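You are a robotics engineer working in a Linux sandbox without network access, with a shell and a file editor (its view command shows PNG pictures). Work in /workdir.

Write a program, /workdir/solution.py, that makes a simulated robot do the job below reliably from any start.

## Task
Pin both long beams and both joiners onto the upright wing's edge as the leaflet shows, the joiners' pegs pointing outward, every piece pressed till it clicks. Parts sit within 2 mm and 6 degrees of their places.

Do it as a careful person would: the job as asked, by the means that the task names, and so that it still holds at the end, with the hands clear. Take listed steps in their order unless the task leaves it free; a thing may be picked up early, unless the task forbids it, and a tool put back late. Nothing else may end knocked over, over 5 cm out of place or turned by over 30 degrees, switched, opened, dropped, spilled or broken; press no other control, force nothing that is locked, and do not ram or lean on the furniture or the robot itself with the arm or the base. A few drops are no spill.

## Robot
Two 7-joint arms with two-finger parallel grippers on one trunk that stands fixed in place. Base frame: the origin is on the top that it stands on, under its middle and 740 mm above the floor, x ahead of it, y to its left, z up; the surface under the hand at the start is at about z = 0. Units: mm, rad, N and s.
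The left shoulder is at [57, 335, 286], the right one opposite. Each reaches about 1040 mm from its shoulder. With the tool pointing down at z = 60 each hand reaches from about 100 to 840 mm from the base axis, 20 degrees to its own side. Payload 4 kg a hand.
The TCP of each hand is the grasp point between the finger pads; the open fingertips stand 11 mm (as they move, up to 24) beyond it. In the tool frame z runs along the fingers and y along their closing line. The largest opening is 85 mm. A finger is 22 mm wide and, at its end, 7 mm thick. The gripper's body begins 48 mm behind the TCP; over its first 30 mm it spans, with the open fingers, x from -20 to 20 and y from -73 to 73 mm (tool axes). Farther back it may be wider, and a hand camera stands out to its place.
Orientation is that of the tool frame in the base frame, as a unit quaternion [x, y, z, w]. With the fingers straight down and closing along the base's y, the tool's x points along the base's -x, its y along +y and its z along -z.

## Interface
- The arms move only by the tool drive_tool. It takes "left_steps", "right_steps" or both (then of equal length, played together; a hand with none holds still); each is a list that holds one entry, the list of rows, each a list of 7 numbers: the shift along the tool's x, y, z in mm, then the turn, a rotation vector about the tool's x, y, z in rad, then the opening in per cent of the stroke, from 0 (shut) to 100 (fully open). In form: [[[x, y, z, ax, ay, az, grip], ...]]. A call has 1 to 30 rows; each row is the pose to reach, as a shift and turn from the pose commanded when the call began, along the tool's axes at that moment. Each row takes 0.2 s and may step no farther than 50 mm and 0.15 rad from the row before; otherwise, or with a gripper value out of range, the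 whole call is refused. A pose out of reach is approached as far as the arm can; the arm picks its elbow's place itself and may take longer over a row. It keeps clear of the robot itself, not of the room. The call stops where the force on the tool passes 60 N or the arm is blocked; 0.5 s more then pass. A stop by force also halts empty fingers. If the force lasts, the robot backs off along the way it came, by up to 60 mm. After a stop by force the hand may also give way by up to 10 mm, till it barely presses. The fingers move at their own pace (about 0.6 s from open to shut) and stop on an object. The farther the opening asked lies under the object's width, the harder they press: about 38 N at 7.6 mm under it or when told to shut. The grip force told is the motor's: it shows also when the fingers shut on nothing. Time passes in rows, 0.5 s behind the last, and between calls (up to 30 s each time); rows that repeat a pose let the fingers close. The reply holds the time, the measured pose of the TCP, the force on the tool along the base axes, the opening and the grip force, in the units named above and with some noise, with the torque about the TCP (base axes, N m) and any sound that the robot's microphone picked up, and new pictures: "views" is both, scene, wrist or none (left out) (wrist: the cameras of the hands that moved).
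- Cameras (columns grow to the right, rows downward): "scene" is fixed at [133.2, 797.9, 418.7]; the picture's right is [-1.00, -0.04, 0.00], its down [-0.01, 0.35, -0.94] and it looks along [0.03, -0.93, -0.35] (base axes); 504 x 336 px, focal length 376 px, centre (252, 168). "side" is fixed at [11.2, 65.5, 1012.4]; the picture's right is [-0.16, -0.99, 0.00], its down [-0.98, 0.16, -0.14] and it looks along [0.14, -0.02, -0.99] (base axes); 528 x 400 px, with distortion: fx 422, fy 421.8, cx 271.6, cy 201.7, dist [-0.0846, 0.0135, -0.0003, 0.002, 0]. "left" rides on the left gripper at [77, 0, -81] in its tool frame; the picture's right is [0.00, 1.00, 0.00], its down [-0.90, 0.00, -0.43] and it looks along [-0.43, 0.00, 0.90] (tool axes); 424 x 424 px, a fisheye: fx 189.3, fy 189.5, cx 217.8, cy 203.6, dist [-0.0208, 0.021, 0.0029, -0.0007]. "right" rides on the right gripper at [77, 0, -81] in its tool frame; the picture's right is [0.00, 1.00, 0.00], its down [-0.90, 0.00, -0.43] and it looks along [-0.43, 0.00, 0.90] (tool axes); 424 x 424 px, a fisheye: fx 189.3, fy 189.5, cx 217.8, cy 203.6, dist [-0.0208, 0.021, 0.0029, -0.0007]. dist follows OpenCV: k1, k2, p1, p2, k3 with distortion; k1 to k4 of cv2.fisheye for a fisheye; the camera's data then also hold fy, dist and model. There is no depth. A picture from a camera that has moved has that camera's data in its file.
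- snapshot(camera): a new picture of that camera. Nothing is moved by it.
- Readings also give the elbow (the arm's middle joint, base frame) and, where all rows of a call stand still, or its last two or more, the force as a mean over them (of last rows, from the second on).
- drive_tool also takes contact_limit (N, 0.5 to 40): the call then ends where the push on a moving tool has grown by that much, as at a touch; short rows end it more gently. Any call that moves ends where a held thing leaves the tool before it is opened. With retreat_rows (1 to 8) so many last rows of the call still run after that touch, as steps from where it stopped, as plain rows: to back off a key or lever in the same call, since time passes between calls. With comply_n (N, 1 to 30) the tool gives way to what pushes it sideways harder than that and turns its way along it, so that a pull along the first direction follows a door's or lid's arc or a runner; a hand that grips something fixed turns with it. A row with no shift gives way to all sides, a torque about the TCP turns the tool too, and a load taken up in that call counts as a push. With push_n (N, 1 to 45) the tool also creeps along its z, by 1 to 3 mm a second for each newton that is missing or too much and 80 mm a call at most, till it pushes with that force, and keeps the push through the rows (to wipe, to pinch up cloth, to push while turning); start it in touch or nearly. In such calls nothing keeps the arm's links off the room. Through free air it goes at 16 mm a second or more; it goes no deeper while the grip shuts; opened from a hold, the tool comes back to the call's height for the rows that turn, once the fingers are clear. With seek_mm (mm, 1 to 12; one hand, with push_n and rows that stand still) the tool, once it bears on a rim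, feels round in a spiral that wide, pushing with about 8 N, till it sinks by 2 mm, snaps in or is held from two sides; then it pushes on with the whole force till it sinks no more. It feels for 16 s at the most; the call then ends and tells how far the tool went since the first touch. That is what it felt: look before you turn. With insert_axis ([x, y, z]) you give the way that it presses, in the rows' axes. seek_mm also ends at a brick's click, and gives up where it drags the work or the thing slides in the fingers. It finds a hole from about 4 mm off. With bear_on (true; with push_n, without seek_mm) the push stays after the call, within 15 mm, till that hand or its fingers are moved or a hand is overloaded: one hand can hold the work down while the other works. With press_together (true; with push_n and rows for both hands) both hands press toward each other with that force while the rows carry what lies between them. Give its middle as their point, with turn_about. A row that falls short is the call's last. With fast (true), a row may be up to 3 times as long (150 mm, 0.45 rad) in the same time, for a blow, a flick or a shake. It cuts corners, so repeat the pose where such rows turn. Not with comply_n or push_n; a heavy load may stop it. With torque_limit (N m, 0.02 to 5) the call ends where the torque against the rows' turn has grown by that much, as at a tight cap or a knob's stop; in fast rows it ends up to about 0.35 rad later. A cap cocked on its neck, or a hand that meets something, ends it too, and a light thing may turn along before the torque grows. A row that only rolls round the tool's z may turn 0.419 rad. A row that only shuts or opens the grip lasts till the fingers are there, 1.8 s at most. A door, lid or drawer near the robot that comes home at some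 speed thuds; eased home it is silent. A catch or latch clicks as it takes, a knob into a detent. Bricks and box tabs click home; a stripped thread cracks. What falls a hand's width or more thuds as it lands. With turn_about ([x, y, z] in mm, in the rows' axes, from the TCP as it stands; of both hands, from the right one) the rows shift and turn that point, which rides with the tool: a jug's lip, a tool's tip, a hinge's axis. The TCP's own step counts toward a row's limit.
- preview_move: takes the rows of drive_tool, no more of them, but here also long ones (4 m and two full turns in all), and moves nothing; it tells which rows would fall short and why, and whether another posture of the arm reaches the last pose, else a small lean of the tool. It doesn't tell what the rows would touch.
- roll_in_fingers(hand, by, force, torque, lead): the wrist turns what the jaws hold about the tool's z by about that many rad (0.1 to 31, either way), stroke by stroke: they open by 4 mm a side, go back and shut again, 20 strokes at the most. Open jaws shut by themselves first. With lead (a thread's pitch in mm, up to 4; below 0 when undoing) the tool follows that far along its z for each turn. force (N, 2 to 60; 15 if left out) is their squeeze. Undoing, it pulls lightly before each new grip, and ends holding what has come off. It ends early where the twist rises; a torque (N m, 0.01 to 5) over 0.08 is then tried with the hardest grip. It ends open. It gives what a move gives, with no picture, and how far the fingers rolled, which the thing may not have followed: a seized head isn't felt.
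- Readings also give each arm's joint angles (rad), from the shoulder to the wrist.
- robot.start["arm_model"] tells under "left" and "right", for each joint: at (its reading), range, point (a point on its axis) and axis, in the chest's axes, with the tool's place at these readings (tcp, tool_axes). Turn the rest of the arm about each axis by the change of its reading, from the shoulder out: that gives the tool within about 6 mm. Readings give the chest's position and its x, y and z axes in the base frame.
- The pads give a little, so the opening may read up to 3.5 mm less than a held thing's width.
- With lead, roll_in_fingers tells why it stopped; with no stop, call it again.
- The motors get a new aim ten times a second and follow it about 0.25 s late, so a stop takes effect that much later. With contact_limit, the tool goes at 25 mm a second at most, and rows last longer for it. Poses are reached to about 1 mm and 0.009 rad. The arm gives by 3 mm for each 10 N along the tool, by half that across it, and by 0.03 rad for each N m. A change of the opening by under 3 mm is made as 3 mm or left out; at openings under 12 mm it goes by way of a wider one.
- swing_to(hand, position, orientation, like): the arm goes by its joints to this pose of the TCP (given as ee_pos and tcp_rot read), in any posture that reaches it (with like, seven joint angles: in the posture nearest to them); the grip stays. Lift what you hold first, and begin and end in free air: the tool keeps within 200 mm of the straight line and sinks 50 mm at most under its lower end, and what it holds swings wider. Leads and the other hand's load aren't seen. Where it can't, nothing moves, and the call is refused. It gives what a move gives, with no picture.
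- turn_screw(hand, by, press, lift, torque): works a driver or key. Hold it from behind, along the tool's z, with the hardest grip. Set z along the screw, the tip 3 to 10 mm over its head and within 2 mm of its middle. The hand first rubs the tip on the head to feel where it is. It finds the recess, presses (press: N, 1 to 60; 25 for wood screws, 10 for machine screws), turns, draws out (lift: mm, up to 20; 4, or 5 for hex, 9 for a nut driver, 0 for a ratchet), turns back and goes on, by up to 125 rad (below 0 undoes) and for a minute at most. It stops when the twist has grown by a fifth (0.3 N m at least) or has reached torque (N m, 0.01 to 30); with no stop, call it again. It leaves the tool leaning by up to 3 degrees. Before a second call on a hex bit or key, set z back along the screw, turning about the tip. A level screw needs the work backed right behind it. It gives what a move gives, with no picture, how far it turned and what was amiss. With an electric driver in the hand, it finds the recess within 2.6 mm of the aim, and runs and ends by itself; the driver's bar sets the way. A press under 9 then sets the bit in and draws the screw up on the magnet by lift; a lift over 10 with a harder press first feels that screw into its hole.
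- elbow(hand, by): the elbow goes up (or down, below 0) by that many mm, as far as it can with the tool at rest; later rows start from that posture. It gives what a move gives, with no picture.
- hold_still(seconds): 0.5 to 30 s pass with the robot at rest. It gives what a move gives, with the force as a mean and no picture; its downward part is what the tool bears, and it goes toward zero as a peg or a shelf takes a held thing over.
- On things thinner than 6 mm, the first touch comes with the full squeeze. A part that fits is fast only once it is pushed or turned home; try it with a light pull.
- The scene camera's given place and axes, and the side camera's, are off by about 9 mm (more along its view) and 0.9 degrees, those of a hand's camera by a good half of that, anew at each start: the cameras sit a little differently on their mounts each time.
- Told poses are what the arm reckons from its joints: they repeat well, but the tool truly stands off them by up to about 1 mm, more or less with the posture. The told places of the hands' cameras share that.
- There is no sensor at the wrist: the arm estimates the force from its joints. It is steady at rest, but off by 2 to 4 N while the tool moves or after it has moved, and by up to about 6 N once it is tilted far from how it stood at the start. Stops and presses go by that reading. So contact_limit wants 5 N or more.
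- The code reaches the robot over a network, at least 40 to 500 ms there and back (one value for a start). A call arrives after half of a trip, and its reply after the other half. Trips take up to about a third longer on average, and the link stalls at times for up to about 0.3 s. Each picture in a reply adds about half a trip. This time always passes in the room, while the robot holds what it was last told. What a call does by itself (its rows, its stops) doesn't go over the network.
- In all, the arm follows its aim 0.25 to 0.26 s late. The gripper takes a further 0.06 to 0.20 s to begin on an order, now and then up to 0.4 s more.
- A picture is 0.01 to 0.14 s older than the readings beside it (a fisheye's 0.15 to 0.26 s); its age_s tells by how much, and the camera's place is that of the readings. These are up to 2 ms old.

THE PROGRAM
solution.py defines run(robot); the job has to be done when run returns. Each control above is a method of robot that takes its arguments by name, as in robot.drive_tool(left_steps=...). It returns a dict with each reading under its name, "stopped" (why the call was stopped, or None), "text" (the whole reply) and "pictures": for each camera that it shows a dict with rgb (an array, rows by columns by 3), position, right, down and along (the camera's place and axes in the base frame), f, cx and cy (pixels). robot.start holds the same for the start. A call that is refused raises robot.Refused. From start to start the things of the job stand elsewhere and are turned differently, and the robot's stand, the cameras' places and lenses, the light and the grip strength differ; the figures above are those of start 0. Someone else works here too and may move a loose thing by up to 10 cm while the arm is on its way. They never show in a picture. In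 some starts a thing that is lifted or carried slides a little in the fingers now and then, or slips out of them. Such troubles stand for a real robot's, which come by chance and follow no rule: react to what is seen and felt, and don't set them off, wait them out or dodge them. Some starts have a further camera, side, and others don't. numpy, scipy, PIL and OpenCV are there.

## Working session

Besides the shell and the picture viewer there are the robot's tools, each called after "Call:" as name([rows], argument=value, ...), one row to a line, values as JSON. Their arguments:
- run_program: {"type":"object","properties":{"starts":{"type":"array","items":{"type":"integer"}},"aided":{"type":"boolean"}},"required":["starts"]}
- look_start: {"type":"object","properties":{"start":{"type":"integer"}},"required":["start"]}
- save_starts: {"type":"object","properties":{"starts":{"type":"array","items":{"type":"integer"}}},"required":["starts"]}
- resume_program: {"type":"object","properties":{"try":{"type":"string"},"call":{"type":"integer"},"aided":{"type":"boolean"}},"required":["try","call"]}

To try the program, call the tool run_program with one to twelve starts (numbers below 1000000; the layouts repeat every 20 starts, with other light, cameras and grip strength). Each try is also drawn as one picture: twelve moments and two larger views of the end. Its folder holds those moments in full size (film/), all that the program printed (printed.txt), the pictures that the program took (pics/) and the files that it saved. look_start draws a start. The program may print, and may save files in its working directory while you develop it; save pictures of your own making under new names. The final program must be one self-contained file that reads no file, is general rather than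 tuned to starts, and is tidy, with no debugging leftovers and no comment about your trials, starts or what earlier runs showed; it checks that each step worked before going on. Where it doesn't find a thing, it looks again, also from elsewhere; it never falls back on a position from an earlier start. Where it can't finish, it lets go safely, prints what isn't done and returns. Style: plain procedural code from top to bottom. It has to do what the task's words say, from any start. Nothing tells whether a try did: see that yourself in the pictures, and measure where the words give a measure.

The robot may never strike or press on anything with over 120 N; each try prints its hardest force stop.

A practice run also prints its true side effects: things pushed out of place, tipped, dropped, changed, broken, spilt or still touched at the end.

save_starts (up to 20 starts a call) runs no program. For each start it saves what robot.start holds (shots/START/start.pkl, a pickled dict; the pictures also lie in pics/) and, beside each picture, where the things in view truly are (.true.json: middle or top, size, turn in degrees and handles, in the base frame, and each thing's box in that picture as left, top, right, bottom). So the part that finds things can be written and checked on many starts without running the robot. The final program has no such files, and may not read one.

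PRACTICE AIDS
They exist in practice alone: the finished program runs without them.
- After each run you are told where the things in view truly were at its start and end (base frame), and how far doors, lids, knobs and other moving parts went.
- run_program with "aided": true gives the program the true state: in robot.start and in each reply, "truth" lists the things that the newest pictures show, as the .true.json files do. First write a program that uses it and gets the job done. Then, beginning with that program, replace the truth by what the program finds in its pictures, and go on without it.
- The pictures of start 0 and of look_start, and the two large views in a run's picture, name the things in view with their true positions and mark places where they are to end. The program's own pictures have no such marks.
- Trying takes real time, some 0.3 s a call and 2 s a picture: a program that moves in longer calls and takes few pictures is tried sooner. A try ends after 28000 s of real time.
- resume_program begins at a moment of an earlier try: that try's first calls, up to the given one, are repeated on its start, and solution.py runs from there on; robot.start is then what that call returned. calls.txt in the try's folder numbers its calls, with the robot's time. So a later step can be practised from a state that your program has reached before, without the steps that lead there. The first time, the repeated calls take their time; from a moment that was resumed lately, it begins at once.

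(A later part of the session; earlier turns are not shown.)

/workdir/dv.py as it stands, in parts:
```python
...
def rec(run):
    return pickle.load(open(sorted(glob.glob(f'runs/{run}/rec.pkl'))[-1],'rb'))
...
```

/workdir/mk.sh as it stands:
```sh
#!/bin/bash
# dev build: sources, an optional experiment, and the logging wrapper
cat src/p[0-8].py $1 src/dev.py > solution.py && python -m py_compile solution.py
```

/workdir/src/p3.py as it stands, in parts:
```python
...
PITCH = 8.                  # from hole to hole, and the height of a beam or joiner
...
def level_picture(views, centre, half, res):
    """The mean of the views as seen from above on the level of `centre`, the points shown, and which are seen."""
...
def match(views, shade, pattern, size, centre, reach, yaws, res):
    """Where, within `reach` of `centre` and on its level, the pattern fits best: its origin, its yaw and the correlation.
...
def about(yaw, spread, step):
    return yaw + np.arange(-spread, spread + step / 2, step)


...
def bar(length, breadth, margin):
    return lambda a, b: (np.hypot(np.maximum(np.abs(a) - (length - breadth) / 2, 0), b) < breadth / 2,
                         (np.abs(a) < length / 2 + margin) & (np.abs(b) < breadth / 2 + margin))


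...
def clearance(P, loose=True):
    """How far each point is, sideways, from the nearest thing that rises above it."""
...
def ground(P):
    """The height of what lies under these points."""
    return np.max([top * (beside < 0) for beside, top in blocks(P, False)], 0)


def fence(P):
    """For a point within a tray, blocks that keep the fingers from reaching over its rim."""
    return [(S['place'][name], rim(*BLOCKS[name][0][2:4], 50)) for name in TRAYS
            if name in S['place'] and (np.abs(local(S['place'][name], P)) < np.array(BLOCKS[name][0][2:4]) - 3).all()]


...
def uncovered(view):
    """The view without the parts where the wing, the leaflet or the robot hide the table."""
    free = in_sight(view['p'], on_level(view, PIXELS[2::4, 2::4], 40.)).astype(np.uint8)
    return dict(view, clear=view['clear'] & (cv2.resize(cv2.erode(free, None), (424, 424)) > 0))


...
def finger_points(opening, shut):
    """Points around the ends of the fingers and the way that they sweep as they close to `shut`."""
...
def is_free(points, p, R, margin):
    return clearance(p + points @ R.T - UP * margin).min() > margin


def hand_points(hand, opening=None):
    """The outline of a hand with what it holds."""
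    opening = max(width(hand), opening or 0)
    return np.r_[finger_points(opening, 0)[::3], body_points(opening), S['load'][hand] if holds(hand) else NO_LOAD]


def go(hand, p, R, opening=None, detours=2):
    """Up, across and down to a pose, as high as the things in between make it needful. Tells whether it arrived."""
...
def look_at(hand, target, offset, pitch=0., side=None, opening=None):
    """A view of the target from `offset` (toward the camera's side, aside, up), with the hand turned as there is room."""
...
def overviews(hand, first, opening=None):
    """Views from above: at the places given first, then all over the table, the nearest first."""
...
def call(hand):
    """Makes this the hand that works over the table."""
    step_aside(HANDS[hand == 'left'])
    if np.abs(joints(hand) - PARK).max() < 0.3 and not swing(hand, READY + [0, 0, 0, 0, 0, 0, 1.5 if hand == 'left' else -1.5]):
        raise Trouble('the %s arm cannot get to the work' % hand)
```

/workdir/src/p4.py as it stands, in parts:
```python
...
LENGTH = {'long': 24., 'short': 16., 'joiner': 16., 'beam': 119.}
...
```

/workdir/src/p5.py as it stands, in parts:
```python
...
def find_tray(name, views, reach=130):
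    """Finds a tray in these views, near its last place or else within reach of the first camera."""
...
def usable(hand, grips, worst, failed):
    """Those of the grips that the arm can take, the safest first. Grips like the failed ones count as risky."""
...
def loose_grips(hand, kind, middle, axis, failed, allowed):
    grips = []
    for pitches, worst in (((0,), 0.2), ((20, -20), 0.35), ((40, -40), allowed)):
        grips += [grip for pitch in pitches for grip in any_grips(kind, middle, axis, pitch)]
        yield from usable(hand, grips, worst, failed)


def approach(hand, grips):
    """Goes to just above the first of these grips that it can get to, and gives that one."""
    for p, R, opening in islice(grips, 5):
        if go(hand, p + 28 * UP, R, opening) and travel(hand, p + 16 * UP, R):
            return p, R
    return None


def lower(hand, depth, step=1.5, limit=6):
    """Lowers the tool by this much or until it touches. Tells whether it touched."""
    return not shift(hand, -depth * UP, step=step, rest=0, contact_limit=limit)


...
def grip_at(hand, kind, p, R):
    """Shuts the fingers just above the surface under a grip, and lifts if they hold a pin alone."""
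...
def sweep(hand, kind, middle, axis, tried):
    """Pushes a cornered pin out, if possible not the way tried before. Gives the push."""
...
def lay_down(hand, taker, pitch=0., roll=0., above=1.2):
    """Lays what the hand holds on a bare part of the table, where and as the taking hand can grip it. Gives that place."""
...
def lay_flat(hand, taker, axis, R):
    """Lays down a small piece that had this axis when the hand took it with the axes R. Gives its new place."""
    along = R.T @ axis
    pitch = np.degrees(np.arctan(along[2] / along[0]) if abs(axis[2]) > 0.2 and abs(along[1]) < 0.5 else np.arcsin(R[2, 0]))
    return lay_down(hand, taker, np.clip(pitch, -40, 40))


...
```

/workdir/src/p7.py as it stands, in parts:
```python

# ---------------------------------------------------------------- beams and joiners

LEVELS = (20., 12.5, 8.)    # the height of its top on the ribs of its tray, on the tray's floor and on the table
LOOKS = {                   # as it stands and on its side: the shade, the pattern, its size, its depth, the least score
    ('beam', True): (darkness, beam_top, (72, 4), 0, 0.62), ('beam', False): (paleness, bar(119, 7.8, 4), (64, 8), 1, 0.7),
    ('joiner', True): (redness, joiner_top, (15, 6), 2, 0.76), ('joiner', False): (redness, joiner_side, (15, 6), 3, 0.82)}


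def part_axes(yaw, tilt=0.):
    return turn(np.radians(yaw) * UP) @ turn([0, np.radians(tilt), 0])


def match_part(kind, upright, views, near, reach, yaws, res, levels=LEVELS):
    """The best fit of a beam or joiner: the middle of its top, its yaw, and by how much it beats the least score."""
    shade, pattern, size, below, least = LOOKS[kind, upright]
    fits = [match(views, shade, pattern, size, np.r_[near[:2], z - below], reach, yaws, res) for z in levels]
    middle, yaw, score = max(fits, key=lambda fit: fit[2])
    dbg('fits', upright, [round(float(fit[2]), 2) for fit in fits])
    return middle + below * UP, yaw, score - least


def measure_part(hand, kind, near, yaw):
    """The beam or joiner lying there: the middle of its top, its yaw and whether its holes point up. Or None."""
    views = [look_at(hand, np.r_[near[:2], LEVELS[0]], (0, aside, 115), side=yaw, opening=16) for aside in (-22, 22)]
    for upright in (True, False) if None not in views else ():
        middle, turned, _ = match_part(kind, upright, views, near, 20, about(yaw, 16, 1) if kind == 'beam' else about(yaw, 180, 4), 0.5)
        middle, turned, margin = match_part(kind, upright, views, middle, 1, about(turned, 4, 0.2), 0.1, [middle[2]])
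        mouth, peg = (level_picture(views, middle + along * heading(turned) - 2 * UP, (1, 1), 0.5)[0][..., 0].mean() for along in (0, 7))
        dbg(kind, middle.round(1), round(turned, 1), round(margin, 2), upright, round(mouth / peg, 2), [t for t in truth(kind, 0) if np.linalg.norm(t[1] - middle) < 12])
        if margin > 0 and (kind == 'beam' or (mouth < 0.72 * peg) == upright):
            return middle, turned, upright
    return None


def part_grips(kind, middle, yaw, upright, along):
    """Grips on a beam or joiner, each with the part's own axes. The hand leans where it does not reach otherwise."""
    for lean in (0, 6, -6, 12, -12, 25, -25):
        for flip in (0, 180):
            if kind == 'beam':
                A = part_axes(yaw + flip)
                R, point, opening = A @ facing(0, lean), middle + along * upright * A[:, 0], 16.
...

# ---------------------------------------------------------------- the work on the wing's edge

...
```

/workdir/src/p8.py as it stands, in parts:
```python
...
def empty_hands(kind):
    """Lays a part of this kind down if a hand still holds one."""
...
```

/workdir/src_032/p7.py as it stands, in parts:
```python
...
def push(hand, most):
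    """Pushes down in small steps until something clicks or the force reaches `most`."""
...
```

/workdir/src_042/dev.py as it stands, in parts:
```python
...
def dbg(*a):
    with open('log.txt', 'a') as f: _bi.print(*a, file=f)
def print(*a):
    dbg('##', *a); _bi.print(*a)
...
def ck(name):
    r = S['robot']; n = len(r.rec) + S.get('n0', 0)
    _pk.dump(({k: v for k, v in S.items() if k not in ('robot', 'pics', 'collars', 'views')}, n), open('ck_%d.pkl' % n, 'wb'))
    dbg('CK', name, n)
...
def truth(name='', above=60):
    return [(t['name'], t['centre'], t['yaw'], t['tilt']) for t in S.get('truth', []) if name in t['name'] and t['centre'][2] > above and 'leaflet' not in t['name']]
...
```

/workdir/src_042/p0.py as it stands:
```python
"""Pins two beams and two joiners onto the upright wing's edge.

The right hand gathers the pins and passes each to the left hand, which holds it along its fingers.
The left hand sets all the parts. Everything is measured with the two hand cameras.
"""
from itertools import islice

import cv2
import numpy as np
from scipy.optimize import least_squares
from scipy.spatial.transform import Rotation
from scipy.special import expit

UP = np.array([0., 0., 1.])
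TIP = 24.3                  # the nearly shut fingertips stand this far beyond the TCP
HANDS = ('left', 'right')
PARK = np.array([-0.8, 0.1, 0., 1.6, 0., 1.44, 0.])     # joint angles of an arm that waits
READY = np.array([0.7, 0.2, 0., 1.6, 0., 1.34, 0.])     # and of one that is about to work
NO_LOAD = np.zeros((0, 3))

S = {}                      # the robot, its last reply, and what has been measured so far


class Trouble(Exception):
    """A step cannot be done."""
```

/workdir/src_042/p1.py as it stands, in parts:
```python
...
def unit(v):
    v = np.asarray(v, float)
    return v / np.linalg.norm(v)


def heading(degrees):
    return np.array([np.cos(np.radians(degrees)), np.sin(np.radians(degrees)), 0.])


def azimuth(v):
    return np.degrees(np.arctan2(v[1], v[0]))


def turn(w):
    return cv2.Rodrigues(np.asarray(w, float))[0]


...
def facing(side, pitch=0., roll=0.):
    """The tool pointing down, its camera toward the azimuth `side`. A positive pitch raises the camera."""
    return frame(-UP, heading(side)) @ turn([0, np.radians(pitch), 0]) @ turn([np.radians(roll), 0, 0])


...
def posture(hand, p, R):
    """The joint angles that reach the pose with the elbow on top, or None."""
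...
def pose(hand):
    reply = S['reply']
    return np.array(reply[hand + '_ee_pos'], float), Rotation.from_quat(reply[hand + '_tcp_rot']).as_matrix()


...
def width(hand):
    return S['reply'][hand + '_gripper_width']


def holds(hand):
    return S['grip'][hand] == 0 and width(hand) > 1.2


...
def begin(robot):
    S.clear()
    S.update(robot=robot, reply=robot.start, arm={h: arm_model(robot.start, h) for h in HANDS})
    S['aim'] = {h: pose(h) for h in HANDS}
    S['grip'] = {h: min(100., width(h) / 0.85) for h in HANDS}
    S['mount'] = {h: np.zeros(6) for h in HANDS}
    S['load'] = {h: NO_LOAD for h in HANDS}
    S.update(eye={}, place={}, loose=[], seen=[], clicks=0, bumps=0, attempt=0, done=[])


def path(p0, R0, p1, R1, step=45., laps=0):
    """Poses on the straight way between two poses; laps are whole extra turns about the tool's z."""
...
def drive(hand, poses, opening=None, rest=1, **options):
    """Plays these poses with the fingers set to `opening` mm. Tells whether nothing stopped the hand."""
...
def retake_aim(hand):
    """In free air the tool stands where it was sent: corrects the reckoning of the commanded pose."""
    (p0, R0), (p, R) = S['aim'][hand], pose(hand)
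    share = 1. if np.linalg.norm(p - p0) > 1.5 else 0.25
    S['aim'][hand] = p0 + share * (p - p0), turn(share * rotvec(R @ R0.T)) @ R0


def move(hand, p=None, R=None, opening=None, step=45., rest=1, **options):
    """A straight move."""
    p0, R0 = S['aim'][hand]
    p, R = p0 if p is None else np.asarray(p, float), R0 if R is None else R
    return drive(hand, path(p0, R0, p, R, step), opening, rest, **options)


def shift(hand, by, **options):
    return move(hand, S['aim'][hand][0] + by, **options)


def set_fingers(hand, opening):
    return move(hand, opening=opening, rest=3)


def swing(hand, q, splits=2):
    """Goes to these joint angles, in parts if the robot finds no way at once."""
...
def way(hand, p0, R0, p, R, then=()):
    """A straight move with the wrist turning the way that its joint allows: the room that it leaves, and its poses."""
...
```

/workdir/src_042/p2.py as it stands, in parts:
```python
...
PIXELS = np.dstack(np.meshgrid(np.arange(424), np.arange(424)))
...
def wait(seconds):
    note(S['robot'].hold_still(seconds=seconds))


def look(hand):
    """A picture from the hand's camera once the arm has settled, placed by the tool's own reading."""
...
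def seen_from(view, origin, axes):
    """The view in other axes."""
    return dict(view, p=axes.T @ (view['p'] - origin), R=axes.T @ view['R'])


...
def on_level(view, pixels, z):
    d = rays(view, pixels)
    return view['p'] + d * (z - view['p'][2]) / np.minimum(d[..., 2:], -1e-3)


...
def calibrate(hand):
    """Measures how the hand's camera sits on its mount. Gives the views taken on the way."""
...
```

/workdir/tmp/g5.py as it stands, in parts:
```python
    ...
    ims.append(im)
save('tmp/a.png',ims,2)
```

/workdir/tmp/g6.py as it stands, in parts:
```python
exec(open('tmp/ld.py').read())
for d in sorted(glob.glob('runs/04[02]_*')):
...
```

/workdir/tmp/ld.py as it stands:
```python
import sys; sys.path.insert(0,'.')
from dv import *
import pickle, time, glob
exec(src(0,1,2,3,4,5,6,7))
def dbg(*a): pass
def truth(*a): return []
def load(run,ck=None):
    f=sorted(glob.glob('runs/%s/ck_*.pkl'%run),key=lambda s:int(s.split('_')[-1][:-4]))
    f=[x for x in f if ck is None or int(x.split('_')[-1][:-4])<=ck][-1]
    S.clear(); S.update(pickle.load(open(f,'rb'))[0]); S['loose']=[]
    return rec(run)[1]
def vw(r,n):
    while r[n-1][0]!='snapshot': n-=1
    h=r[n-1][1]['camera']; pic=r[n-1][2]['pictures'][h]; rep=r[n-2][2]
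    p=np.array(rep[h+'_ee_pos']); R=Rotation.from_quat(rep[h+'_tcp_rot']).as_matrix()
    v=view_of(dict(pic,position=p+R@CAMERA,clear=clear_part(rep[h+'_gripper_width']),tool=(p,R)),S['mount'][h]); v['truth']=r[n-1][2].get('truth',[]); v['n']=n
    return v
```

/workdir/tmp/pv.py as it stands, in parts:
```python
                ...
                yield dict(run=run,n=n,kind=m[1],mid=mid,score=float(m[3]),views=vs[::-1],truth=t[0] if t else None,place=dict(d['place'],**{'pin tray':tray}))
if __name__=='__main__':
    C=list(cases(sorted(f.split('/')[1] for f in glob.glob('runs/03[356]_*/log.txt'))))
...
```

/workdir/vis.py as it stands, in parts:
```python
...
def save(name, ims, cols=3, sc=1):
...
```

```bash
cd /workdir; cp -r src src_043pre; cat > tmp/ed4.py <<'EOF'
from tmp.e import *
s=open('src/p7.py').read()
i=s.index("# ---------------------------------------------------------------- the work on the wing's edge")
new='''

# ---------------------------------------------------------------- beams and joiners

LEVELS = [(z, 0) for z in (20., 12.5, 8., 16., 46.)]    # the height of its top on its ribs, in its tray, on the table, on the holder
SLOPES = [(z, tilt) for tilt in range(-28, 29, 4) for z in np.arange(8 + 0.9 * abs(tilt), 52, 3)]
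LOOKS = {                   # as it stands and on its side: the shade, the pattern, its size, its depth, the least score
    ('beam', True): (darkness, beam_top, (72, 4), 0, 0.62), ('beam', False): (paleness, bar(119, 7.8, 4), (64, 8), 1, 0.7),
    ('joiner', True): (redness, joiner_top, (15, 6), 2, 0.76), ('joiner', False): (redness, joiner_side, (15, 6), 3, 0.82)}


def part_axes(yaw, tilt=0.):
    return turn(np.radians(yaw) * UP) @ turn([0, np.radians(tilt), 0])


def match_part(kind, upright, views, near, yaw, reach, turns, res, stances):
    """The best fit of a beam or joiner at these heights and tilts, rather one that rests on what is known to be there.

    Gives by how much it beats the least score, the middle of its top, its yaw and its tilt."""
    shade, pattern, size, below, least = LOOKS[kind, upright]
    fits = []
    for z, tilt in stances:
        origin, A = np.r_[near[:2], z], part_axes(yaw, tilt)
        middle, turned, score = match([seen_from(view, origin, A) for view in views], shade, pattern, size, -below * UP, reach, turns, res)
        middle = origin + A @ (middle + below * UP)
        under = ground(middle + np.outer(np.linspace(-1, 1, 61) * (LENGTH[kind] / 2 - 7), heading(yaw + turned))).max()
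        fits.append((score - least - 0.04 * (tilt != 0 or abs(z - PITCH - under) > 1), middle, yaw + turned, tilt))
    dbg('fits', upright, [round(float(fit[0] + least), 2) for fit in fits[:5]], len(fits))
    return max(fits, key=lambda fit: fit[0])


def spot_part(kind, view, near, reach, tried=()):
    """The rough place and yaw of what looks most like a beam or joiner there, away from the places tried. Or None."""
    view = uncovered(view)
    if 'beam tray' not in S['place'] or np.linalg.norm((view['p'] - S['place']['beam tray'][0])[:2]) < 100:
        find_tray('beam tray', [view])
    for place in tried:
        view['clear'] &= np.linalg.norm(on_level(view, PIXELS, place[2]) - place, axis=-1) > 18
    for upright in (True, False):
        turns = about(0, 90, 1.5) if kind == 'beam' else about(0, 180, 10)
        margin, place, yaw, _ = match_part(kind, upright, [view], near, -90, reach, turns, 1., LEVELS)
        dbg('rough', place.round(1), yaw, round(margin, 2))
        if margin > -0.12:
            return place, yaw
    return None


def measure_part(hand, kind, near, yaw):
    """The beam or joiner lying there: the middle of its top, its axes and whether its holes point up. Or None."""
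    views = [look_at(hand, np.r_[near[:2], max(near[2], 20)], (0, aside, 115), side=yaw, opening=16) for aside in (-22, 22)]
    for upright in (True, False) if None not in views else ():
        fit = match_part(kind, upright, views, near, yaw, 20, about(0, 16, 1) if kind == 'beam' else about(0, 180, 4), 0.5, LEVELS)
        if kind == 'beam' and fit[0] < 0.1:
            fit = max(fit, match_part(kind, upright, views, near, yaw, 16, about(0, 4, 1), 0.7, SLOPES), key=lambda fit: fit[0])
        margin, middle, turned, tilt = match_part(kind, upright, views, *fit[1:3], 1, about(0, 4, 0.2), 0.1, [(fit[1][2], fit[3])])
        mouth, peg = (level_picture(views, middle + along * heading(turned) - 2 * UP, (1, 1), 0.5)[0][..., 0].mean() for along in (0, 7))
        dbg(kind, middle.round(1), round(turned, 1), tilt, round(margin, 2), upright, round(mouth / peg, 2), [t for t in truth(kind, 0) if np.linalg.norm(t[1] - middle) < 25])
        if margin > -0.02 and (kind == 'beam' or (mouth < 0.72 * peg) == upright):
            on_peg = kind == 'joiner' and upright and middle[2] != LEVELS[0][0]     # off its cradle it leans on its peg
            return middle, part_axes(turned, tilt + 11 * on_peg), upright
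    return None


def part_grips(kind, middle, A, upright, alongs, leans, failed):
    """Grips on a beam or joiner, so many mm from its middle and leaning by so much. Those near the failed ones count as risky."""
    ends = kind == 'joiner' and not upright     # that one is taken by its ends, near the fingers' rear corners
    for along, lean, flip in product(alongs, leans, (0, 180)):
        R, opening = A @ facing(flip + 90 * ends, lean), 23. if ends else 16.
        pitch = np.degrees(np.arcsin(R[2, 0]))
        point = middle + A @ (heading(flip) * along + [4.2 * ends, 0, -min(6.5, 7.2 - abs(pitch) / 10)])
        p = point - R @ [-7.5 if ends else np.clip(-pitch, -5, 5), 0, TIP]
        gap = clearance(p + finger_points(opening, 0) @ R.T - 0.2 * UP).min()
        risk = np.exp(-max(gap, -9) / 0.6) + sum(np.exp(-np.linalg.norm(p - place) / 12) for place, _ in failed)
        yield risk + abs(lean) / 200 + abs(along) / 400, p, R, opening


def grip_part(hand, kind, middle, A, p, R):
    """Shuts the fingers at a grip on a beam or joiner, and lifts if they hold that alone. Keeps how they hold it."""
    opening = width(hand)
    if kind == 'beam' and A[:, 0] @ R[:, 0] < 0:
        A = A @ turn(np.pi * UP)
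    wait(0.5)
    if lower(hand, 16, 3):
        move(hand, np.r_[p[:2], pose(hand)[0][2] + 1])
    S['hold'] = A.T @ (S['aim'][hand][0] - middle), A.T @ R
    S['load'][hand] = (middle + np.outer(np.linspace(-1, 1, 13) * (60 if kind == 'beam' else 12), A[:, 0]) - PITCH * A[:, 2] - p) @ R
    if pose(hand)[0][2] < p[2] + 4:
        wait(0.5)
        set_fingers(hand, 0)
        if abs(width(hand) - (opening - 8)) > 1.8:
            dbg('odd width', width(hand))
            set_fingers(hand, opening)
    move(hand, p + 30 * UP, R, step=8)
    retake_aim(hand)
    dbg('width', width(hand))
    return holds(hand)


def lay_upright(hand, kind, upright):
    """Lays the beam or joiner in the hand on the bare table, tipping it over if it lay on its side. Gives its new place."""
    S['tips'] += not upright
    if upright:
        return lay_down(hand, 'left', pitch=np.degrees(np.arcsin(S['hold'][1][2, 0])))
    if kind == 'joiner':
        return lay_down(hand, 'left', pitch=58)
    return lay_down(hand, 'left', roll=40, above=8 + 5 * (S['tips'] % 4))


def free_joiner(hand, middle, A, failed, pushes):
    """Gets a cornered joiner out, by any grip or else by a push. Gives its new place, or None if there is no way."""
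    centre, axis = middle + A @ [4.2, 0, -4], unit(A[:, 0] * [1, 1, 0])
    S['loose'] = fence(centre)
    grip = approach(hand, loose_grips(hand, 'joiner', centre, axis, [R for _, R in failed], 1.5 + len(pushes)))
    if grip:
        failed.append(grip)
        return lay_flat(hand, 'left', axis, grip[1]) if grip_at(hand, 'joiner', *grip) else middle
    pushes.append(sweep(hand, 'joiner', centre, axis, pushes))
    S['loose'] = []
    return None if pushes[-1] is None else middle


def take_part(hand, kind, spot, along):
    """Takes the beam or joiner spotted there `along` mm from its middle, first moving it to where the left hand can do that."""
    failed, pushes, misses = [], [], 0
    for attempt in range(12):
        part, near = measure_part(hand, kind, *spot), spot[0]
        misses += part is None
        if part:
            near, A, upright = part
            ready = upright and hand == 'left' and (kind == 'joiner' or abs(A[2, 0]) < 0.01)
            final = ready and approach(hand, usable(hand, part_grips(kind, *part, [along], (0, 6, -6, 12, -12), failed), 0.3, []))
            alongs = range(-50, 51, 10) if kind == 'beam' else [0]
            grip = final or approach(hand, usable(hand, part_grips(kind, *part, alongs, (0, 12, -12, 25, -25), failed), 0.6, []))
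            if grip and grip_part(hand, kind, near, A, *grip):
                if final:
                    return True
                near, failed = lay_upright(hand, kind, upright), []
                if hand == 'right':
                    raise Trouble('a %s keeps lying out of reach of the left hand' % kind)
            elif grip:
                failed.append(grip)
            else:
                near = free_joiner(hand, near, A, failed, pushes) if kind == 'joiner' else None
        view = near is not None and misses < 2 and look_at(hand, near * [1, 1, 0], (0, 0, 230), opening=16)
        spot = view and spot_part(kind, view, near, 100)
        if not spot:
            break
    return False


def fetch_part(kind, along):
    """Looks for a beam or joiner until the left hand has one. The right hand helps where the left one finds none."""
    wing = S['place']['wing']
    middle = S['place']['beam tray'][0] if 'beam tray' in S['place'] else wing[0] + 260 * heading(wing[1])
    for hand in ('left', 'right') if S['attempt'] else ('left',):
        call(hand)
        tried = []
        for view in overviews(hand, [middle + offset for offset in ([0, 0, 0], [0, 50, 0], [60, 80, 0])], 16):
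            spot = spot_part(kind, view, view['p'], 130, tried)
            if spot:
                tried.append(spot[0])
                if take_part(hand, kind, spot, along):
                    return
    raise Trouble('no %s is to be found' % kind)


'''
open('src/p7.py','w').write(new+s[i:])
rep('src/p0.py','from itertools import islice','from itertools import islice, product')
rep('src/p1.py',"clicks=0, bumps=0,","clicks=0, bumps=0, tips=0,")
EOF
python tmp/ed4.py 2>&1 || python -c "
import sys; sys.path.insert(0,'.'); exec(open('tmp/ed4.py').read())"; ./mk.sh; cat dv.py | head -40
```

```text
import pickle,glob,time,sys
import numpy as np, cv2
from vis import save
np.set_printoptions(suppress=True,precision=2,linewidth=200)
def rec(run):
    return pickle.load(open(sorted(glob.glob(f'runs/{run}/rec.pkl'))[-1],'rb'))
def snaps(run,h=None):
    return [r[2]['pictures'][r[1]['camera']] for r in rec(run)[1] if r[0]=='snapshot' and h in (None,r[1]['camera'])]
def src(*n): return ''.join(open(f'src/p{k}.py').read() for k in n)
def data(i): return pickle.load(open(sorted(glob.glob(f'runs/*_start{i}/D.pkl'))[-1],'rb'))
def tr(D,name): return [t for k,t in D['truth'].items() if k!='pin' and k[0]==name]
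```

```bash
cd /workdir; cat > ex21.py <<'EOF'


def setup_from_truth(robot):
    begin(robot)
    T = list(robot.start['truth'])
    for hand in HANDS: move(hand, np.r_[pose(hand)[0][:2], 400])
    g = lambda n: [t for t in T if t['name'] == n][0]
    w = g('upright wing'); S['place']['wing'] = (np.array([*w['centre'][:2], 102.]) - 4.5 * heading(w['yaw']), w['yaw'])
    w = g('wing leaflet'); S['place']['leaflet'] = (np.array([*w['centre'][:2], 8.]) - 96 * heading(w['yaw'] + 90), w['yaw'])
    swing('right', PARK); swing('left', READY + [0, 0, 0, 0, 0, 0, 1.5]); calibrate('left')
    return int(abs(w['centre'][0] * 7 + w['centre'][1]))


def get(kind, tries=2):
    for S['attempt'] in [0] * tries:
        try:
            empty_hands(kind)
            fetch_part(kind, -24 * (kind == 'beam'))
            return True
        except Trouble as t:
            dbg('TROUBLE', t)
    return False


def run(robot):
    rng = np.random.default_rng(setup_from_truth(robot) + SEED)
    for kind, y in (('beam', 400), ('joiner', 330)):
        get(kind)
        go('left', np.array([590., y, 34]), facing(0)); set_fingers('left', 16); shift('left', 60 * UP)
    for kind in ('beam', 'joiner'):
        for trial in range(COUNT + 1):
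            n = len(robot.rec)
            ck('%s %d' % (kind, trial))
            if not get(kind):
                robot.snapshot(camera='scene')
                print(kind, trial, 'FAILED', len(robot.rec) - n); break
            look('left')
            p, R = pose('left')
            t = [t for t in S['truth'] if kind in t['name'] and 'tray' not in t['name'] and np.linalg.norm(t['centre'] - p) < 70]
            A = R @ S['hold'][1].T
            mid = p - A @ S['hold'][0] + A @ ([0, 0, -4] if kind == 'beam' else [4.2, 0, -4])
            print(kind, trial, 'calls', len(robot.rec) - n, [((A.T @ (x['centre'] - mid)).round(1).tolist(), round((x['yaw'] - azimuth(A[:, 0]) + 90) % 180 - 90), x['tilt']) for x in t])
            if trial == COUNT:
                go('left', np.array([590., 260 if kind == 'beam' else 200, 34]), facing(0)); set_fingers('left', 16); shift('left', 60 * UP)
                break
            tray, wing = S['place']['beam tray'][0], S['place']['wing']
            for _ in range(20):
                s = rng.uniform(-0.2, 0.8)
                at = (tray + s * (wing[0] - tray)) * [1, 1, 0] + [rng.uniform(-60, 60), 0, rng.uniform(60, 150)]
                R = facing(wing[1] + rng.uniform(-25, 25))
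                if is_free(hand_points('left', 20), at, R, 8) and posture('left', at, R) is not None and go('left', at, R):
                    break
            dbg('drop at', at.round())
            drive('left', path(at, R, at + [0, 12, 12], R, 6), 16)
            wait(1.)
SEED, COUNT = 0, 8
EOF
./mk.sh ex21.py
```

```text
(no output)
```

Call:
run_program(starts=[0,2,3,12], aided=true)

```text
start 0: the program ran to its end; ended at 2983 s after 1369 calls; force stops 0; side effects: none; picture: runs/043_start0/film.png
truly, at the start (base frame, mm): long pin middle [204.0, 258.0, 8.0], turned -167.0 degrees; long pin middle [282.0, 265.0, 3.0], turned 53.0 degrees; short pin middle [167.0, 239.0, 8.0], turned 142.0 degrees; short pin middle [208.0, 314.0, 3.0], turned -134.0 degrees; long beam middle [227.0, -260.0, 16.0], turned -90.0 degrees; long beam middle [267.0, -260.0, 16.0], turned -90.0 degrees; joiner middle [190.0, -226.0, 16.0], turned -90.0 degrees; joiner middle [190.0, -296.0, 16.0], turned -90.0 degrees; wing leaflet middle [485.0, -117.0, 133.0], turned -104.0 degrees; upright wing middle [200.0, -10.0, 58.0], turned -90.0 degrees; slotted holder middle [200.0, -10.0, 19.0], turned -90.0 degrees; pin tray middle [210.0, 221.0, 10.0], turned -81.0 degrees; beam tray middle [230.0, -260.0, 7.0], turned -90.0 degrees
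truly, at the end (base frame, mm): long pin middle [204.0, 258.0, 8.0], turned -167.0 degrees; long pin middle [285.0, 266.0, 3.0], turned 57.0 degrees; short pin middle [250.0, 198.0, 8.0], turned -28.0 degrees; short pin middle [286.0, 149.0, 7.0], turned 9.0 degrees; short pin middle [208.0, 314.0, 3.0], turned -134.0 degrees; long beam middle [388.0, 65.0, 4.0], turned -77.0 degrees; long beam middle [333.0, -217.0, 4.0], turned 66.0 degrees; joiner middle [450.0, 228.0, 3.0], turned 6.0 degrees; pin tray middle [210.0, 221.0, 10.0], turned -81.0 degrees; upright wing middle [200.0, -10.0, 58.0], turned -90.0 degrees; slotted holder middle [200.0, -10.0, 19.0], turned -90.0 degrees; wing leaflet middle [485.0, -117.0, 133.0], turned -104.0 degrees
beam 0 calls 18 [([-0.2, -0.5, -0.1], 0, 0)]
beam 1 calls 114 [([0.5, 0.1, 0.5], 0, 0)]
beam 2 calls 18 [([0.9, -0.4, -0.1], 0, 0), ([11.3, -28.6, -26.1], -14, 90)]
beam 3 calls 18 [([-7.9, -0.2, 0.5], 0, 179)]
beam 4 calls 99 [([-0.6, -0.5, -0.1], -1, 0)]
beam 5 calls 46 [([-7.6, 0.4, -0.2], 0, 180)]
beam 6 calls 107 [([-8.0, -0.5, -0.2], 0, 180)]
beam 7 calls 173 [([0.4, -0.0, -0.0], 0, 0)]
beam 8 calls 76 [([0.5, -0.1, -0.4], 0, 0)]
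joiner 0 calls 18 [([0.2, 0.3, -1.2], 2, 1)]
joiner 1 calls 46 [([2.2, -1.0, 1.3], -6, 10)]
joiner 2 calls 85 [([0.1, 0.7, 0.8], 4, 172)]
joiner 3 calls 19 [([0.6, 0.9, 2.2], 4, 170)]
joiner 4 calls 100 [([0.1, -0.7, 1.6], -2, 8)]
joiner 5 calls 50 [([1.2, -0.0, 0.1], -2, 169)]
joiner 6 calls 118 [([0.8, -0.5, 1.7], -4, 170)]
joiner 7 calls 33 [([1.0, -0.3, 1.2], -3, 172)]
joiner 8 calls 104 [([1.5, -0.2, 0.7], -2, 8)]

start 2: the program ran to its end; ended at 4266 s after 1965 calls; force stops 0; side effects: wing joiner1 is still touched; picture: runs/043_start2/film.png
truly, at the start (base frame, mm): long pin middle [234.0, 75.0, 3.0], turned -52.0 degrees; long pin middle [268.0, 208.0, 8.0], turned 30.0 degrees; short pin middle [184.0, 294.0, 3.0], turned 4.0 degrees; short pin middle [230.0, 216.0, 8.0], turned 25.0 degrees; short pin middle [254.0, 249.0, 8.0], turned 103.0 degrees; short pin middle [162.0, 88.0, 3.0], turned 138.0 degrees; long beam middle [227.0, -310.0, 16.0], turned -90.0 degrees; long beam middle [267.0, -310.0, 16.0], turned -90.0 degrees; joiner middle [190.0, -276.0, 16.0], turned -90.0 degrees; joiner middle [190.0, -346.0, 16.0], turned -90.0 degrees; wing leaflet middle [462.0, -38.0, 133.0], turned -83.0 degrees; upright wing middle [200.0, -60.0, 58.0], turned -90.0 degrees; pin tray middle [220.0, 180.0, 10.0], turned -90.0 degrees; slotted holder middle [200.0, -60.0, 19.0], turned -90.0 degrees; beam tray middle [230.0, -310.0, 7.0], turned -90.0 degrees
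truly, at the end (base frame, mm): long pin middle [234.0, 75.0, 3.0], turned -52.0 degrees; long pin middle [268.0, 208.0, 8.0], turned 30.0 degrees; short pin middle [184.0, 294.0, 3.0], turned 4.0 degrees; short pin middle [254.0, 249.0, 8.0], turned 103.0 degrees; long beam middle [344.0, -207.0, 4.0], turned -107.0 degrees; long beam middle [280.0, -185.0, 10.0], turned 97.0 degrees; joiner middle [122.0, -56.0, 3.0], turned 17.0 degrees; joiner middle [54.0, -127.0, 171.0], turned 138.0 degrees; upright wing middle [200.0, -60.0, 58.0], turned -90.0 degrees; slotted holder middle [200.0, -60.0, 19.0], turned -90.0 degrees; beam tray middle [232.0, -313.0, 7.0], turned -91.0 degrees; pin tray middle [220.0, 180.0, 10.0], turned -90.0 degrees; wing leaflet middle [462.0, -38.0, 133.0], turned -83.0 degrees
beam 0 calls 18 [([0.2, 0.2, -0.0], 0, 0)]
beam 1 calls 18 [([0.4, -0.5, -0.2], 0, 1)]
beam 2 calls 98 [([-0.4, -0.4, -0.5], 0, 0)]
beam 3 calls 99 [([-7.8, -0.0, -0.0], 0, 180)]
beam 4 calls 18 [([7.2, -0.2, -0.7], -1, 178)]
beam 5 calls 18 [([-7.3, -0.2, 0.7], 0, 180)]
beam 6 calls 111 [([0.2, -0.9, -0.2], 0, 0)]
beam 7 calls 47 [([-0.1, 0.4, 0.2], 0, 0)]
beam 8 calls 49 [([6.9, 0.5, -0.6], -1, 180)]
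joiner 0 calls 43 [([-0.1, -0.2, 0.9], 4, 8)]
joiner 1 calls 18 [([1.0, 0.6, 1.9], 2, 8)]
joiner 2 calls 18 [([0.7, 0.0, -0.2], 0, 0)]
joiner 3 calls 53 [([-0.8, 0.3, 1.5], 0, 10)]
joiner 4 calls 18 [([1.1, 0.8, 2.3], 4, 10)]
joiner 5 calls 125 [([0.8, 0.3, 1.0], 4, 170)]
joiner 6 calls 19 [([0.7, 0.9, 3.8], 2, 168)]
joiner 7 FAILED 1064

start 3: the program ran to its end; ended at 1682 s after 885 calls; force stops 0; side effects: none; picture: runs/043_start3/film.png
truly, at the start (base frame, mm): long pin middle [248.0, 108.0, 8.0], turned -67.0 degrees; long pin middle [223.0, 205.0, 8.0], turned -21.0 degrees; short pin middle [206.0, 228.0, 3.0], turned 143.0 degrees; short pin middle [273.0, 121.0, 8.0], turned -18.0 degrees; short pin middle [223.0, 108.0, 8.0], turned 68.0 degrees; short pin middle [317.0, 149.0, 8.0], turned -92.0 degrees; long beam middle [275.0, -307.0, 16.0], turned -93.0 degrees; long beam middle [315.0, -309.0, 16.0], turned -93.0 degrees; joiner middle [240.0, -271.0, 16.0], turned -93.0 degrees; joiner middle [237.0, -341.0, 16.0], turned -93.0 degrees; wing leaflet middle [534.0, 0.0, 133.0], turned -73.0 degrees; upright wing middle [250.0, -60.0, 58.0], turned -90.0 degrees; pin tray middle [270.0, 180.0, 10.0], turned -90.0 degrees; beam tray middle [279.0, -307.0, 7.0], turned -93.0 degrees; slotted holder middle [250.0, -60.0, 19.0], turned -90.0 degrees
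truly, at the end (base frame, mm): long pin middle [223.0, 205.0, 8.0], turned -21.0 degrees; short pin middle [206.0, 228.0, 3.0], turned 143.0 degrees; short pin middle [273.0, 121.0, 8.0], turned -18.0 degrees; short pin middle [317.0, 149.0, 8.0], turned -92.0 degrees; long beam middle [123.0, -74.0, 4.0], turned 170.0 degrees; long beam middle [379.0, -151.0, 4.0], turned 163.0 degrees; joiner middle [326.0, -239.0, 13.0], turned 145.0 degrees; joiner middle [251.0, -191.0, 3.0], turned 90.0 degrees; beam tray middle [280.0, -307.0, 7.0], turned -92.0 degrees; upright wing middle [250.0, -60.0, 58.0], turned -90.0 degrees; slotted holder middle [250.0, -60.0, 19.0], turned -90.0 degrees; wing leaflet middle [534.0, 0.0, 133.0], turned -73.0 degrees; pin tray middle [270.0, 180.0, 10.0], turned -90.0 degrees
beam 0 calls 18 [([-0.2, -38.5, -29.8], 1, 0), ([-0.1, -0.4, -0.8], 0, 0)]
beam 1 calls 74 [([0.2, 0.0, -0.0], 0, 0)]
beam 2 calls 18 [([-7.7, 0.5, -0.1], 0, 180)]
beam 3 calls 41 [([-8.5, -0.3, 0.4], 1, 180)]
beam 4 calls 18 [([8.5, -0.2, 1.3], 0, 179)]
beam 5 calls 18 [([1.0, 0.2, 0.1], 0, 0)]
beam 6 calls 78 [([-0.5, -0.2, -0.7], 0, 0)]
beam 7 calls 18 [([0.2, -0.3, -0.0], 0, 0)]
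beam 8 calls 77 [([-8.6, -0.2, -0.1], 0, 180)]
joiner 0 calls 44 [([0.6, -0.3, 1.4], -4, 8)]
joiner 1 calls 44 [([1.4, 0.4, 1.2], 2, 173)]
joiner 2 calls 88 [([1.2, -0.7, 3.0], -11, 172)]
joiner 3 calls 54 [([1.0, -0.4, 2.5], -8, 173)]
joiner 4 calls 18 [([0.9, -1.2, 2.5], -7, 8)]
joiner 5 calls 44 [([0.6, -0.2, 1.9], -5, 10)]
joiner 6 calls 18 [([0.6, -0.5, 2.6], -7, 172)]
joiner 7 calls 67 [([1.7, -0.3, 2.0], -10, 7)]
joiner 8 calls 18 [([0.1, 0.1, 1.7], 6, 7)]

start 12: the program ran to its end; ended at 2568 s after 1239 calls; force stops 0; side effects: none; picture: runs/043_start12/film.png
truly, at the start (base frame, mm): long pin middle [312.0, 132.0, 8.0], turned 120.0 degrees; long pin middle [342.0, 152.0, 3.0], turned 9.0 degrees; short pin middle [208.0, 91.0, 3.0], turned 37.0 degrees; short pin middle [258.0, 97.0, 12.0], turned 113.0 degrees; short pin middle [274.0, 256.0, 8.0], turned -93.0 degrees; short pin middle [226.0, 193.0, 8.0], turned -158.0 degrees; long beam middle [283.0, -335.0, 16.0], turned -107.0 degrees; long beam middle [321.0, -346.0, 16.0], turned -107.0 degrees; joiner middle [257.0, -292.0, 16.0], turned -106.0 degrees; joiner middle [237.0, -360.0, 16.0], turned -106.0 degrees; wing leaflet middle [544.0, -83.0, 133.0], turned -94.0 degrees; upright wing middle [250.0, -60.0, 58.0], turned -90.0 degrees; pin tray middle [270.0, 180.0, 10.0], turned -90.0 degrees; slotted holder middle [250.0, -60.0, 19.0], turned -90.0 degrees; beam tray middle [286.0, -336.0, 7.0], turned -106.0 degrees
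truly, at the end (base frame, mm): long pin middle [312.0, 131.0, 8.0], turned 119.0 degrees; long pin middle [342.0, 152.0, 3.0], turned 9.0 degrees; short pin middle [208.0, 91.0, 3.0], turned 37.0 degrees; short pin middle [258.0, 97.0, 12.0], turned 113.0 degrees; short pin middle [274.0, 256.0, 8.0], turned -93.0 degrees; short pin middle [226.0, 193.0, 8.0], turned -157.0 degrees; long beam middle [453.0, 420.0, 4.0], turned -23.0 degrees; long beam middle [438.0, -36.0, 4.0], turned 88.0 degrees; joiner middle [385.0, 31.0, 4.0], turned 169.0 degrees; joiner middle [377.0, -239.0, 3.0], turned -101.0 degrees; beam tray middle [289.0, -338.0, 7.0], turned -107.0 degrees; upright wing middle [250.0, -60.0, 58.0], turned -90.0 degrees; slotted holder middle [250.0, -60.0, 19.0], turned -90.0 degrees; wing leaflet middle [544.0, -83.0, 133.0], turned -94.0 degrees; pin tray middle [270.0, 180.0, 10.0], turned -90.0 degrees
beam 0 calls 18 [([0.4, -39.7, -30.1], 0, 0), ([-0.2, 0.8, -0.1], 0, 0)]
beam 1 calls 18 [([-0.0, 1.2, -0.5], 0, 0)]
beam 2 calls 18 [([1.0, 1.3, -0.0], 0, 0)]
beam 3 calls 18 [([0.2, 0.5, -0.4], 0, 3)]
beam 4 calls 54 [([8.1, -0.0, 0.2], 0, 180)]
beam 5 calls 18 [([7.7, 0.1, 3.0], 0, 178)]
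beam 6 calls 194 [([-8.3, 0.1, 0.1], 0, 180)]
beam 7 calls 114 [([-23.9, 0.0, 0.4], 0, 179)]
beam 8 calls 134 [([1.0, 0.1, -0.1], 0, 0)]
joiner 0 calls 18 [([-0.2, 1.1, -0.7], 0, 1), ([0.5, -18.6, -38.7], 52, 90)]
joiner 1 calls 89 [([1.5, 0.2, 2.3], -7, 8)]
joiner 2 calls 46 [([1.9, -0.8, 1.2], -14, 172)]
joiner 3 calls 22 [([-0.1, 0.2, 0.4], -1, 8)]
joiner 4 calls 19 [([0.2, 0.3, 0.9], -1, 10)]
joiner 5 calls 47 [([0.0, -0.6, 0.7], -5, 172)]
joiner 6 calls 53 [([0.7, -0.0, 1.2], -4, 170)]
joiner 7 calls 192 [([13.4, 38.7, -27.1], -56, 11), ([0.6, -0.9, 1.9], -8, 171)]
joiner 8 calls 45 [([0.4, -0.3, 1.1], 0, 9)]
```

```bash
cd /workdir; cat > tmp/hj.py <<'EOF'
exec(open('tmp/ld.py').read())
import re
def cases(runs, kind='joiner'):
    out=[]
    for run in runs:
        r=load(run); last=None
        for l in open('runs/%s/log.txt'%run):
            m=re.match(r'(\d+) snap',l)
            if m: last=int(m[1])
            if l.startswith('## %s'%kind) and 'calls' in l:
                v=vw(r,last); p,R=v['tool']
                t=[t for t in v['truth'] if kind in t['name'] and 'tray' not in t['name'] and np.linalg.norm(t['centre']-p-R@[0,0,21])<(15 if kind=='joiner' else 50)]
                if t: out.append((run,last,v,t[0],l.strip()))
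    return out
if __name__=='__main__':
    ims=[]
    for run,n,v,t,l in cases(['043_start3','043_start12']):
        im=cv2.resize(v['rgb'][205:275,185:245],None,fx=4,fy=4,interpolation=cv2.INTER_CUBIC)
        p,R=v['tool']
        cv2.putText(im,'%d %.0f'%(n,(t['yaw']-azimuth(R[:,0])+90)%180-90),(5,20),0,0.6,(255,255,0),2); ims.append(im)
    save('tmp/a.png',ims,6)
EOF
python tmp/hj.py; grep -h "truly, at the end" -r runs/04[02]*/*.txt 2>/dev/null | head -2; ls runs/042_start118
```

```text
calls.txt
ck_288.pkl
ck_402.pkl
ck_479.pkl
ck_571.pkl
ck_613.pkl
ck_654.pkl
ck_67.pkl
ck_727.pkl
ck_828.pkl
ck_874.pkl
film
film.png
log.txt
pics
printed.txt
rec.pkl
solution.py
```

View /workdir/tmp/a.png

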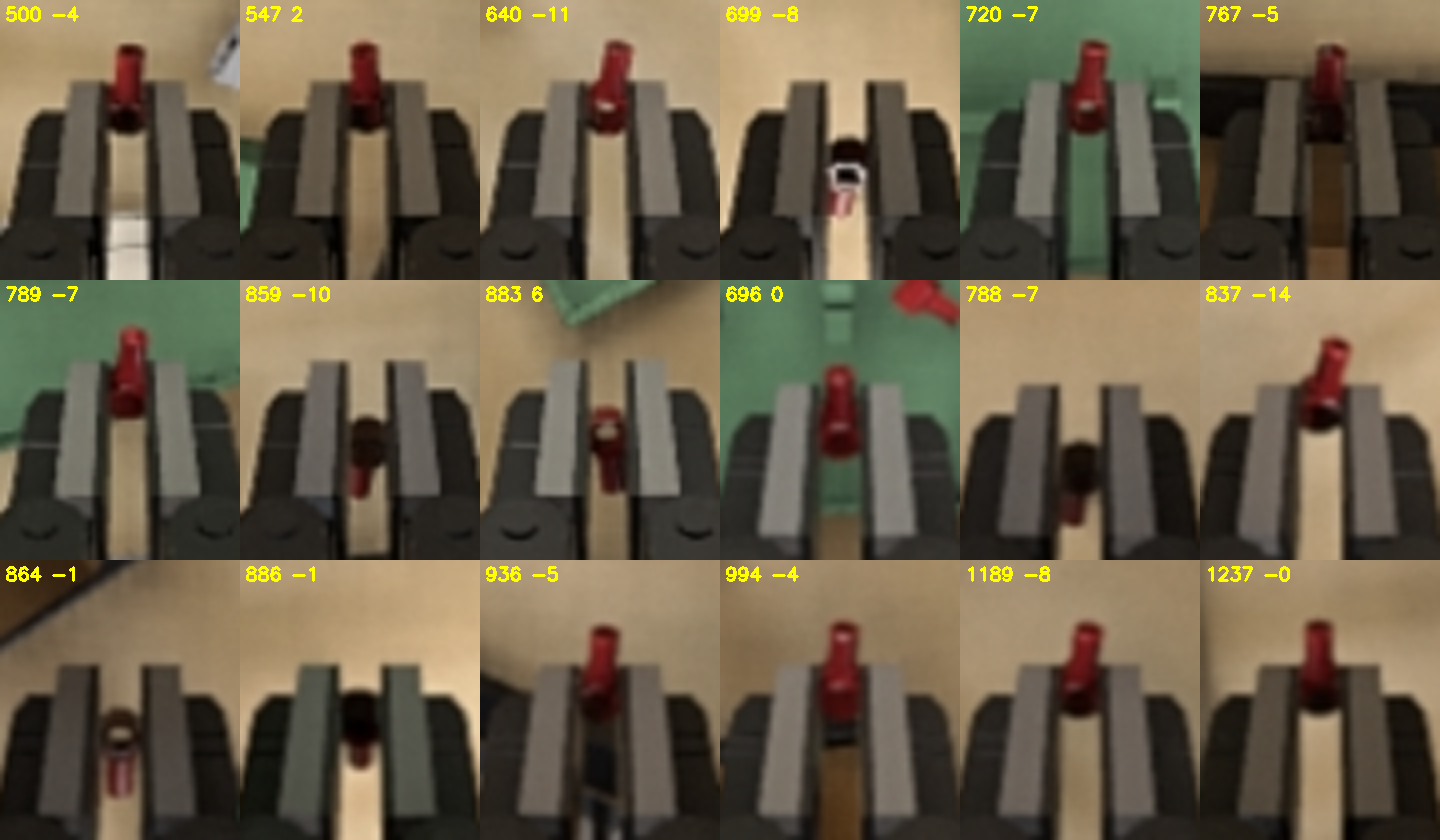

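```bash
cd /workdir; cat > tmp/jy.py <<'EOF'
from dv import *
for d in sorted(glob.glob('runs/03[3-9]*')+glob.glob('runs/04[0-2]*')):
    try: r=rec(d[5:])[1]
    except: continue
    res={}
    for name,kw,rep in r:
        if name=='snapshot' and not isinstance(rep,str):
            T=rep.get('truth',[]); w=[t for t in T if t['name']=='upright wing']
            for t in T:
                if t['name']=='joiner' and 104<t['centre'][2]<116 and w: res[int(t['centre'][2])]=(round((t['yaw']-w[0]['yaw']+90)%180-90,1),t['tilt'])
    if res: print(d[5:],res)
EOF
python tmp/jy.py 2>&1 || (cp tmp/jy.py jy.py; python jy.py; rm jy.py); cat runs/042_start118/printed.txt | head -5
```

```text
033_start13 {106: (0.0, 0)}
033_start15 {106: (0.0, 0)}
033_start19 {106: (0.0, 0)}
033_start3 {106: (1.0, 0)}
033_start4 {106: (2.0, 0)}
033_start9 {106: (2.0, 0)}
035_start10 {106: (-1.0, 0)}
035_start7 {106: (0.0, 0)}
036_start11 {106: (0.0, 0)}
036_start12 {106: (0.0, 0)}
036_start14 {106: (-1.0, 0)}
036_start16 {106: (-1.0, 0)}
036_start17 {106: (2.0, 0)}
036_start2 {106: (1.0, 0)}
036_start9 {106: (1.0, 0)}
040_start101 {106: (2.0, 0)}
040_start103 {106: (0.0, 0)}
040_start107 {106: (1.0, 0)}
040_start114 {106: (2.0, 0)}
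040_start115 {106: (-1.0, 0)}
040_start18 {106: (2.0, 0)}
042_start107 {106: (-1.0, 0)}
042_start113 {106: (1.0, 0)}
042_start118 {106: (0.0, 0)}
042_start119 {106: (0.0, 0)}
042_start207 {106: (0.0, 0)}
042_start215 {106: (0.0, 0)}
042_start218 {106: (0.0, 0)}
042_start219 {106: (1.0, 0)}
All ten pieces have clicked home.
```

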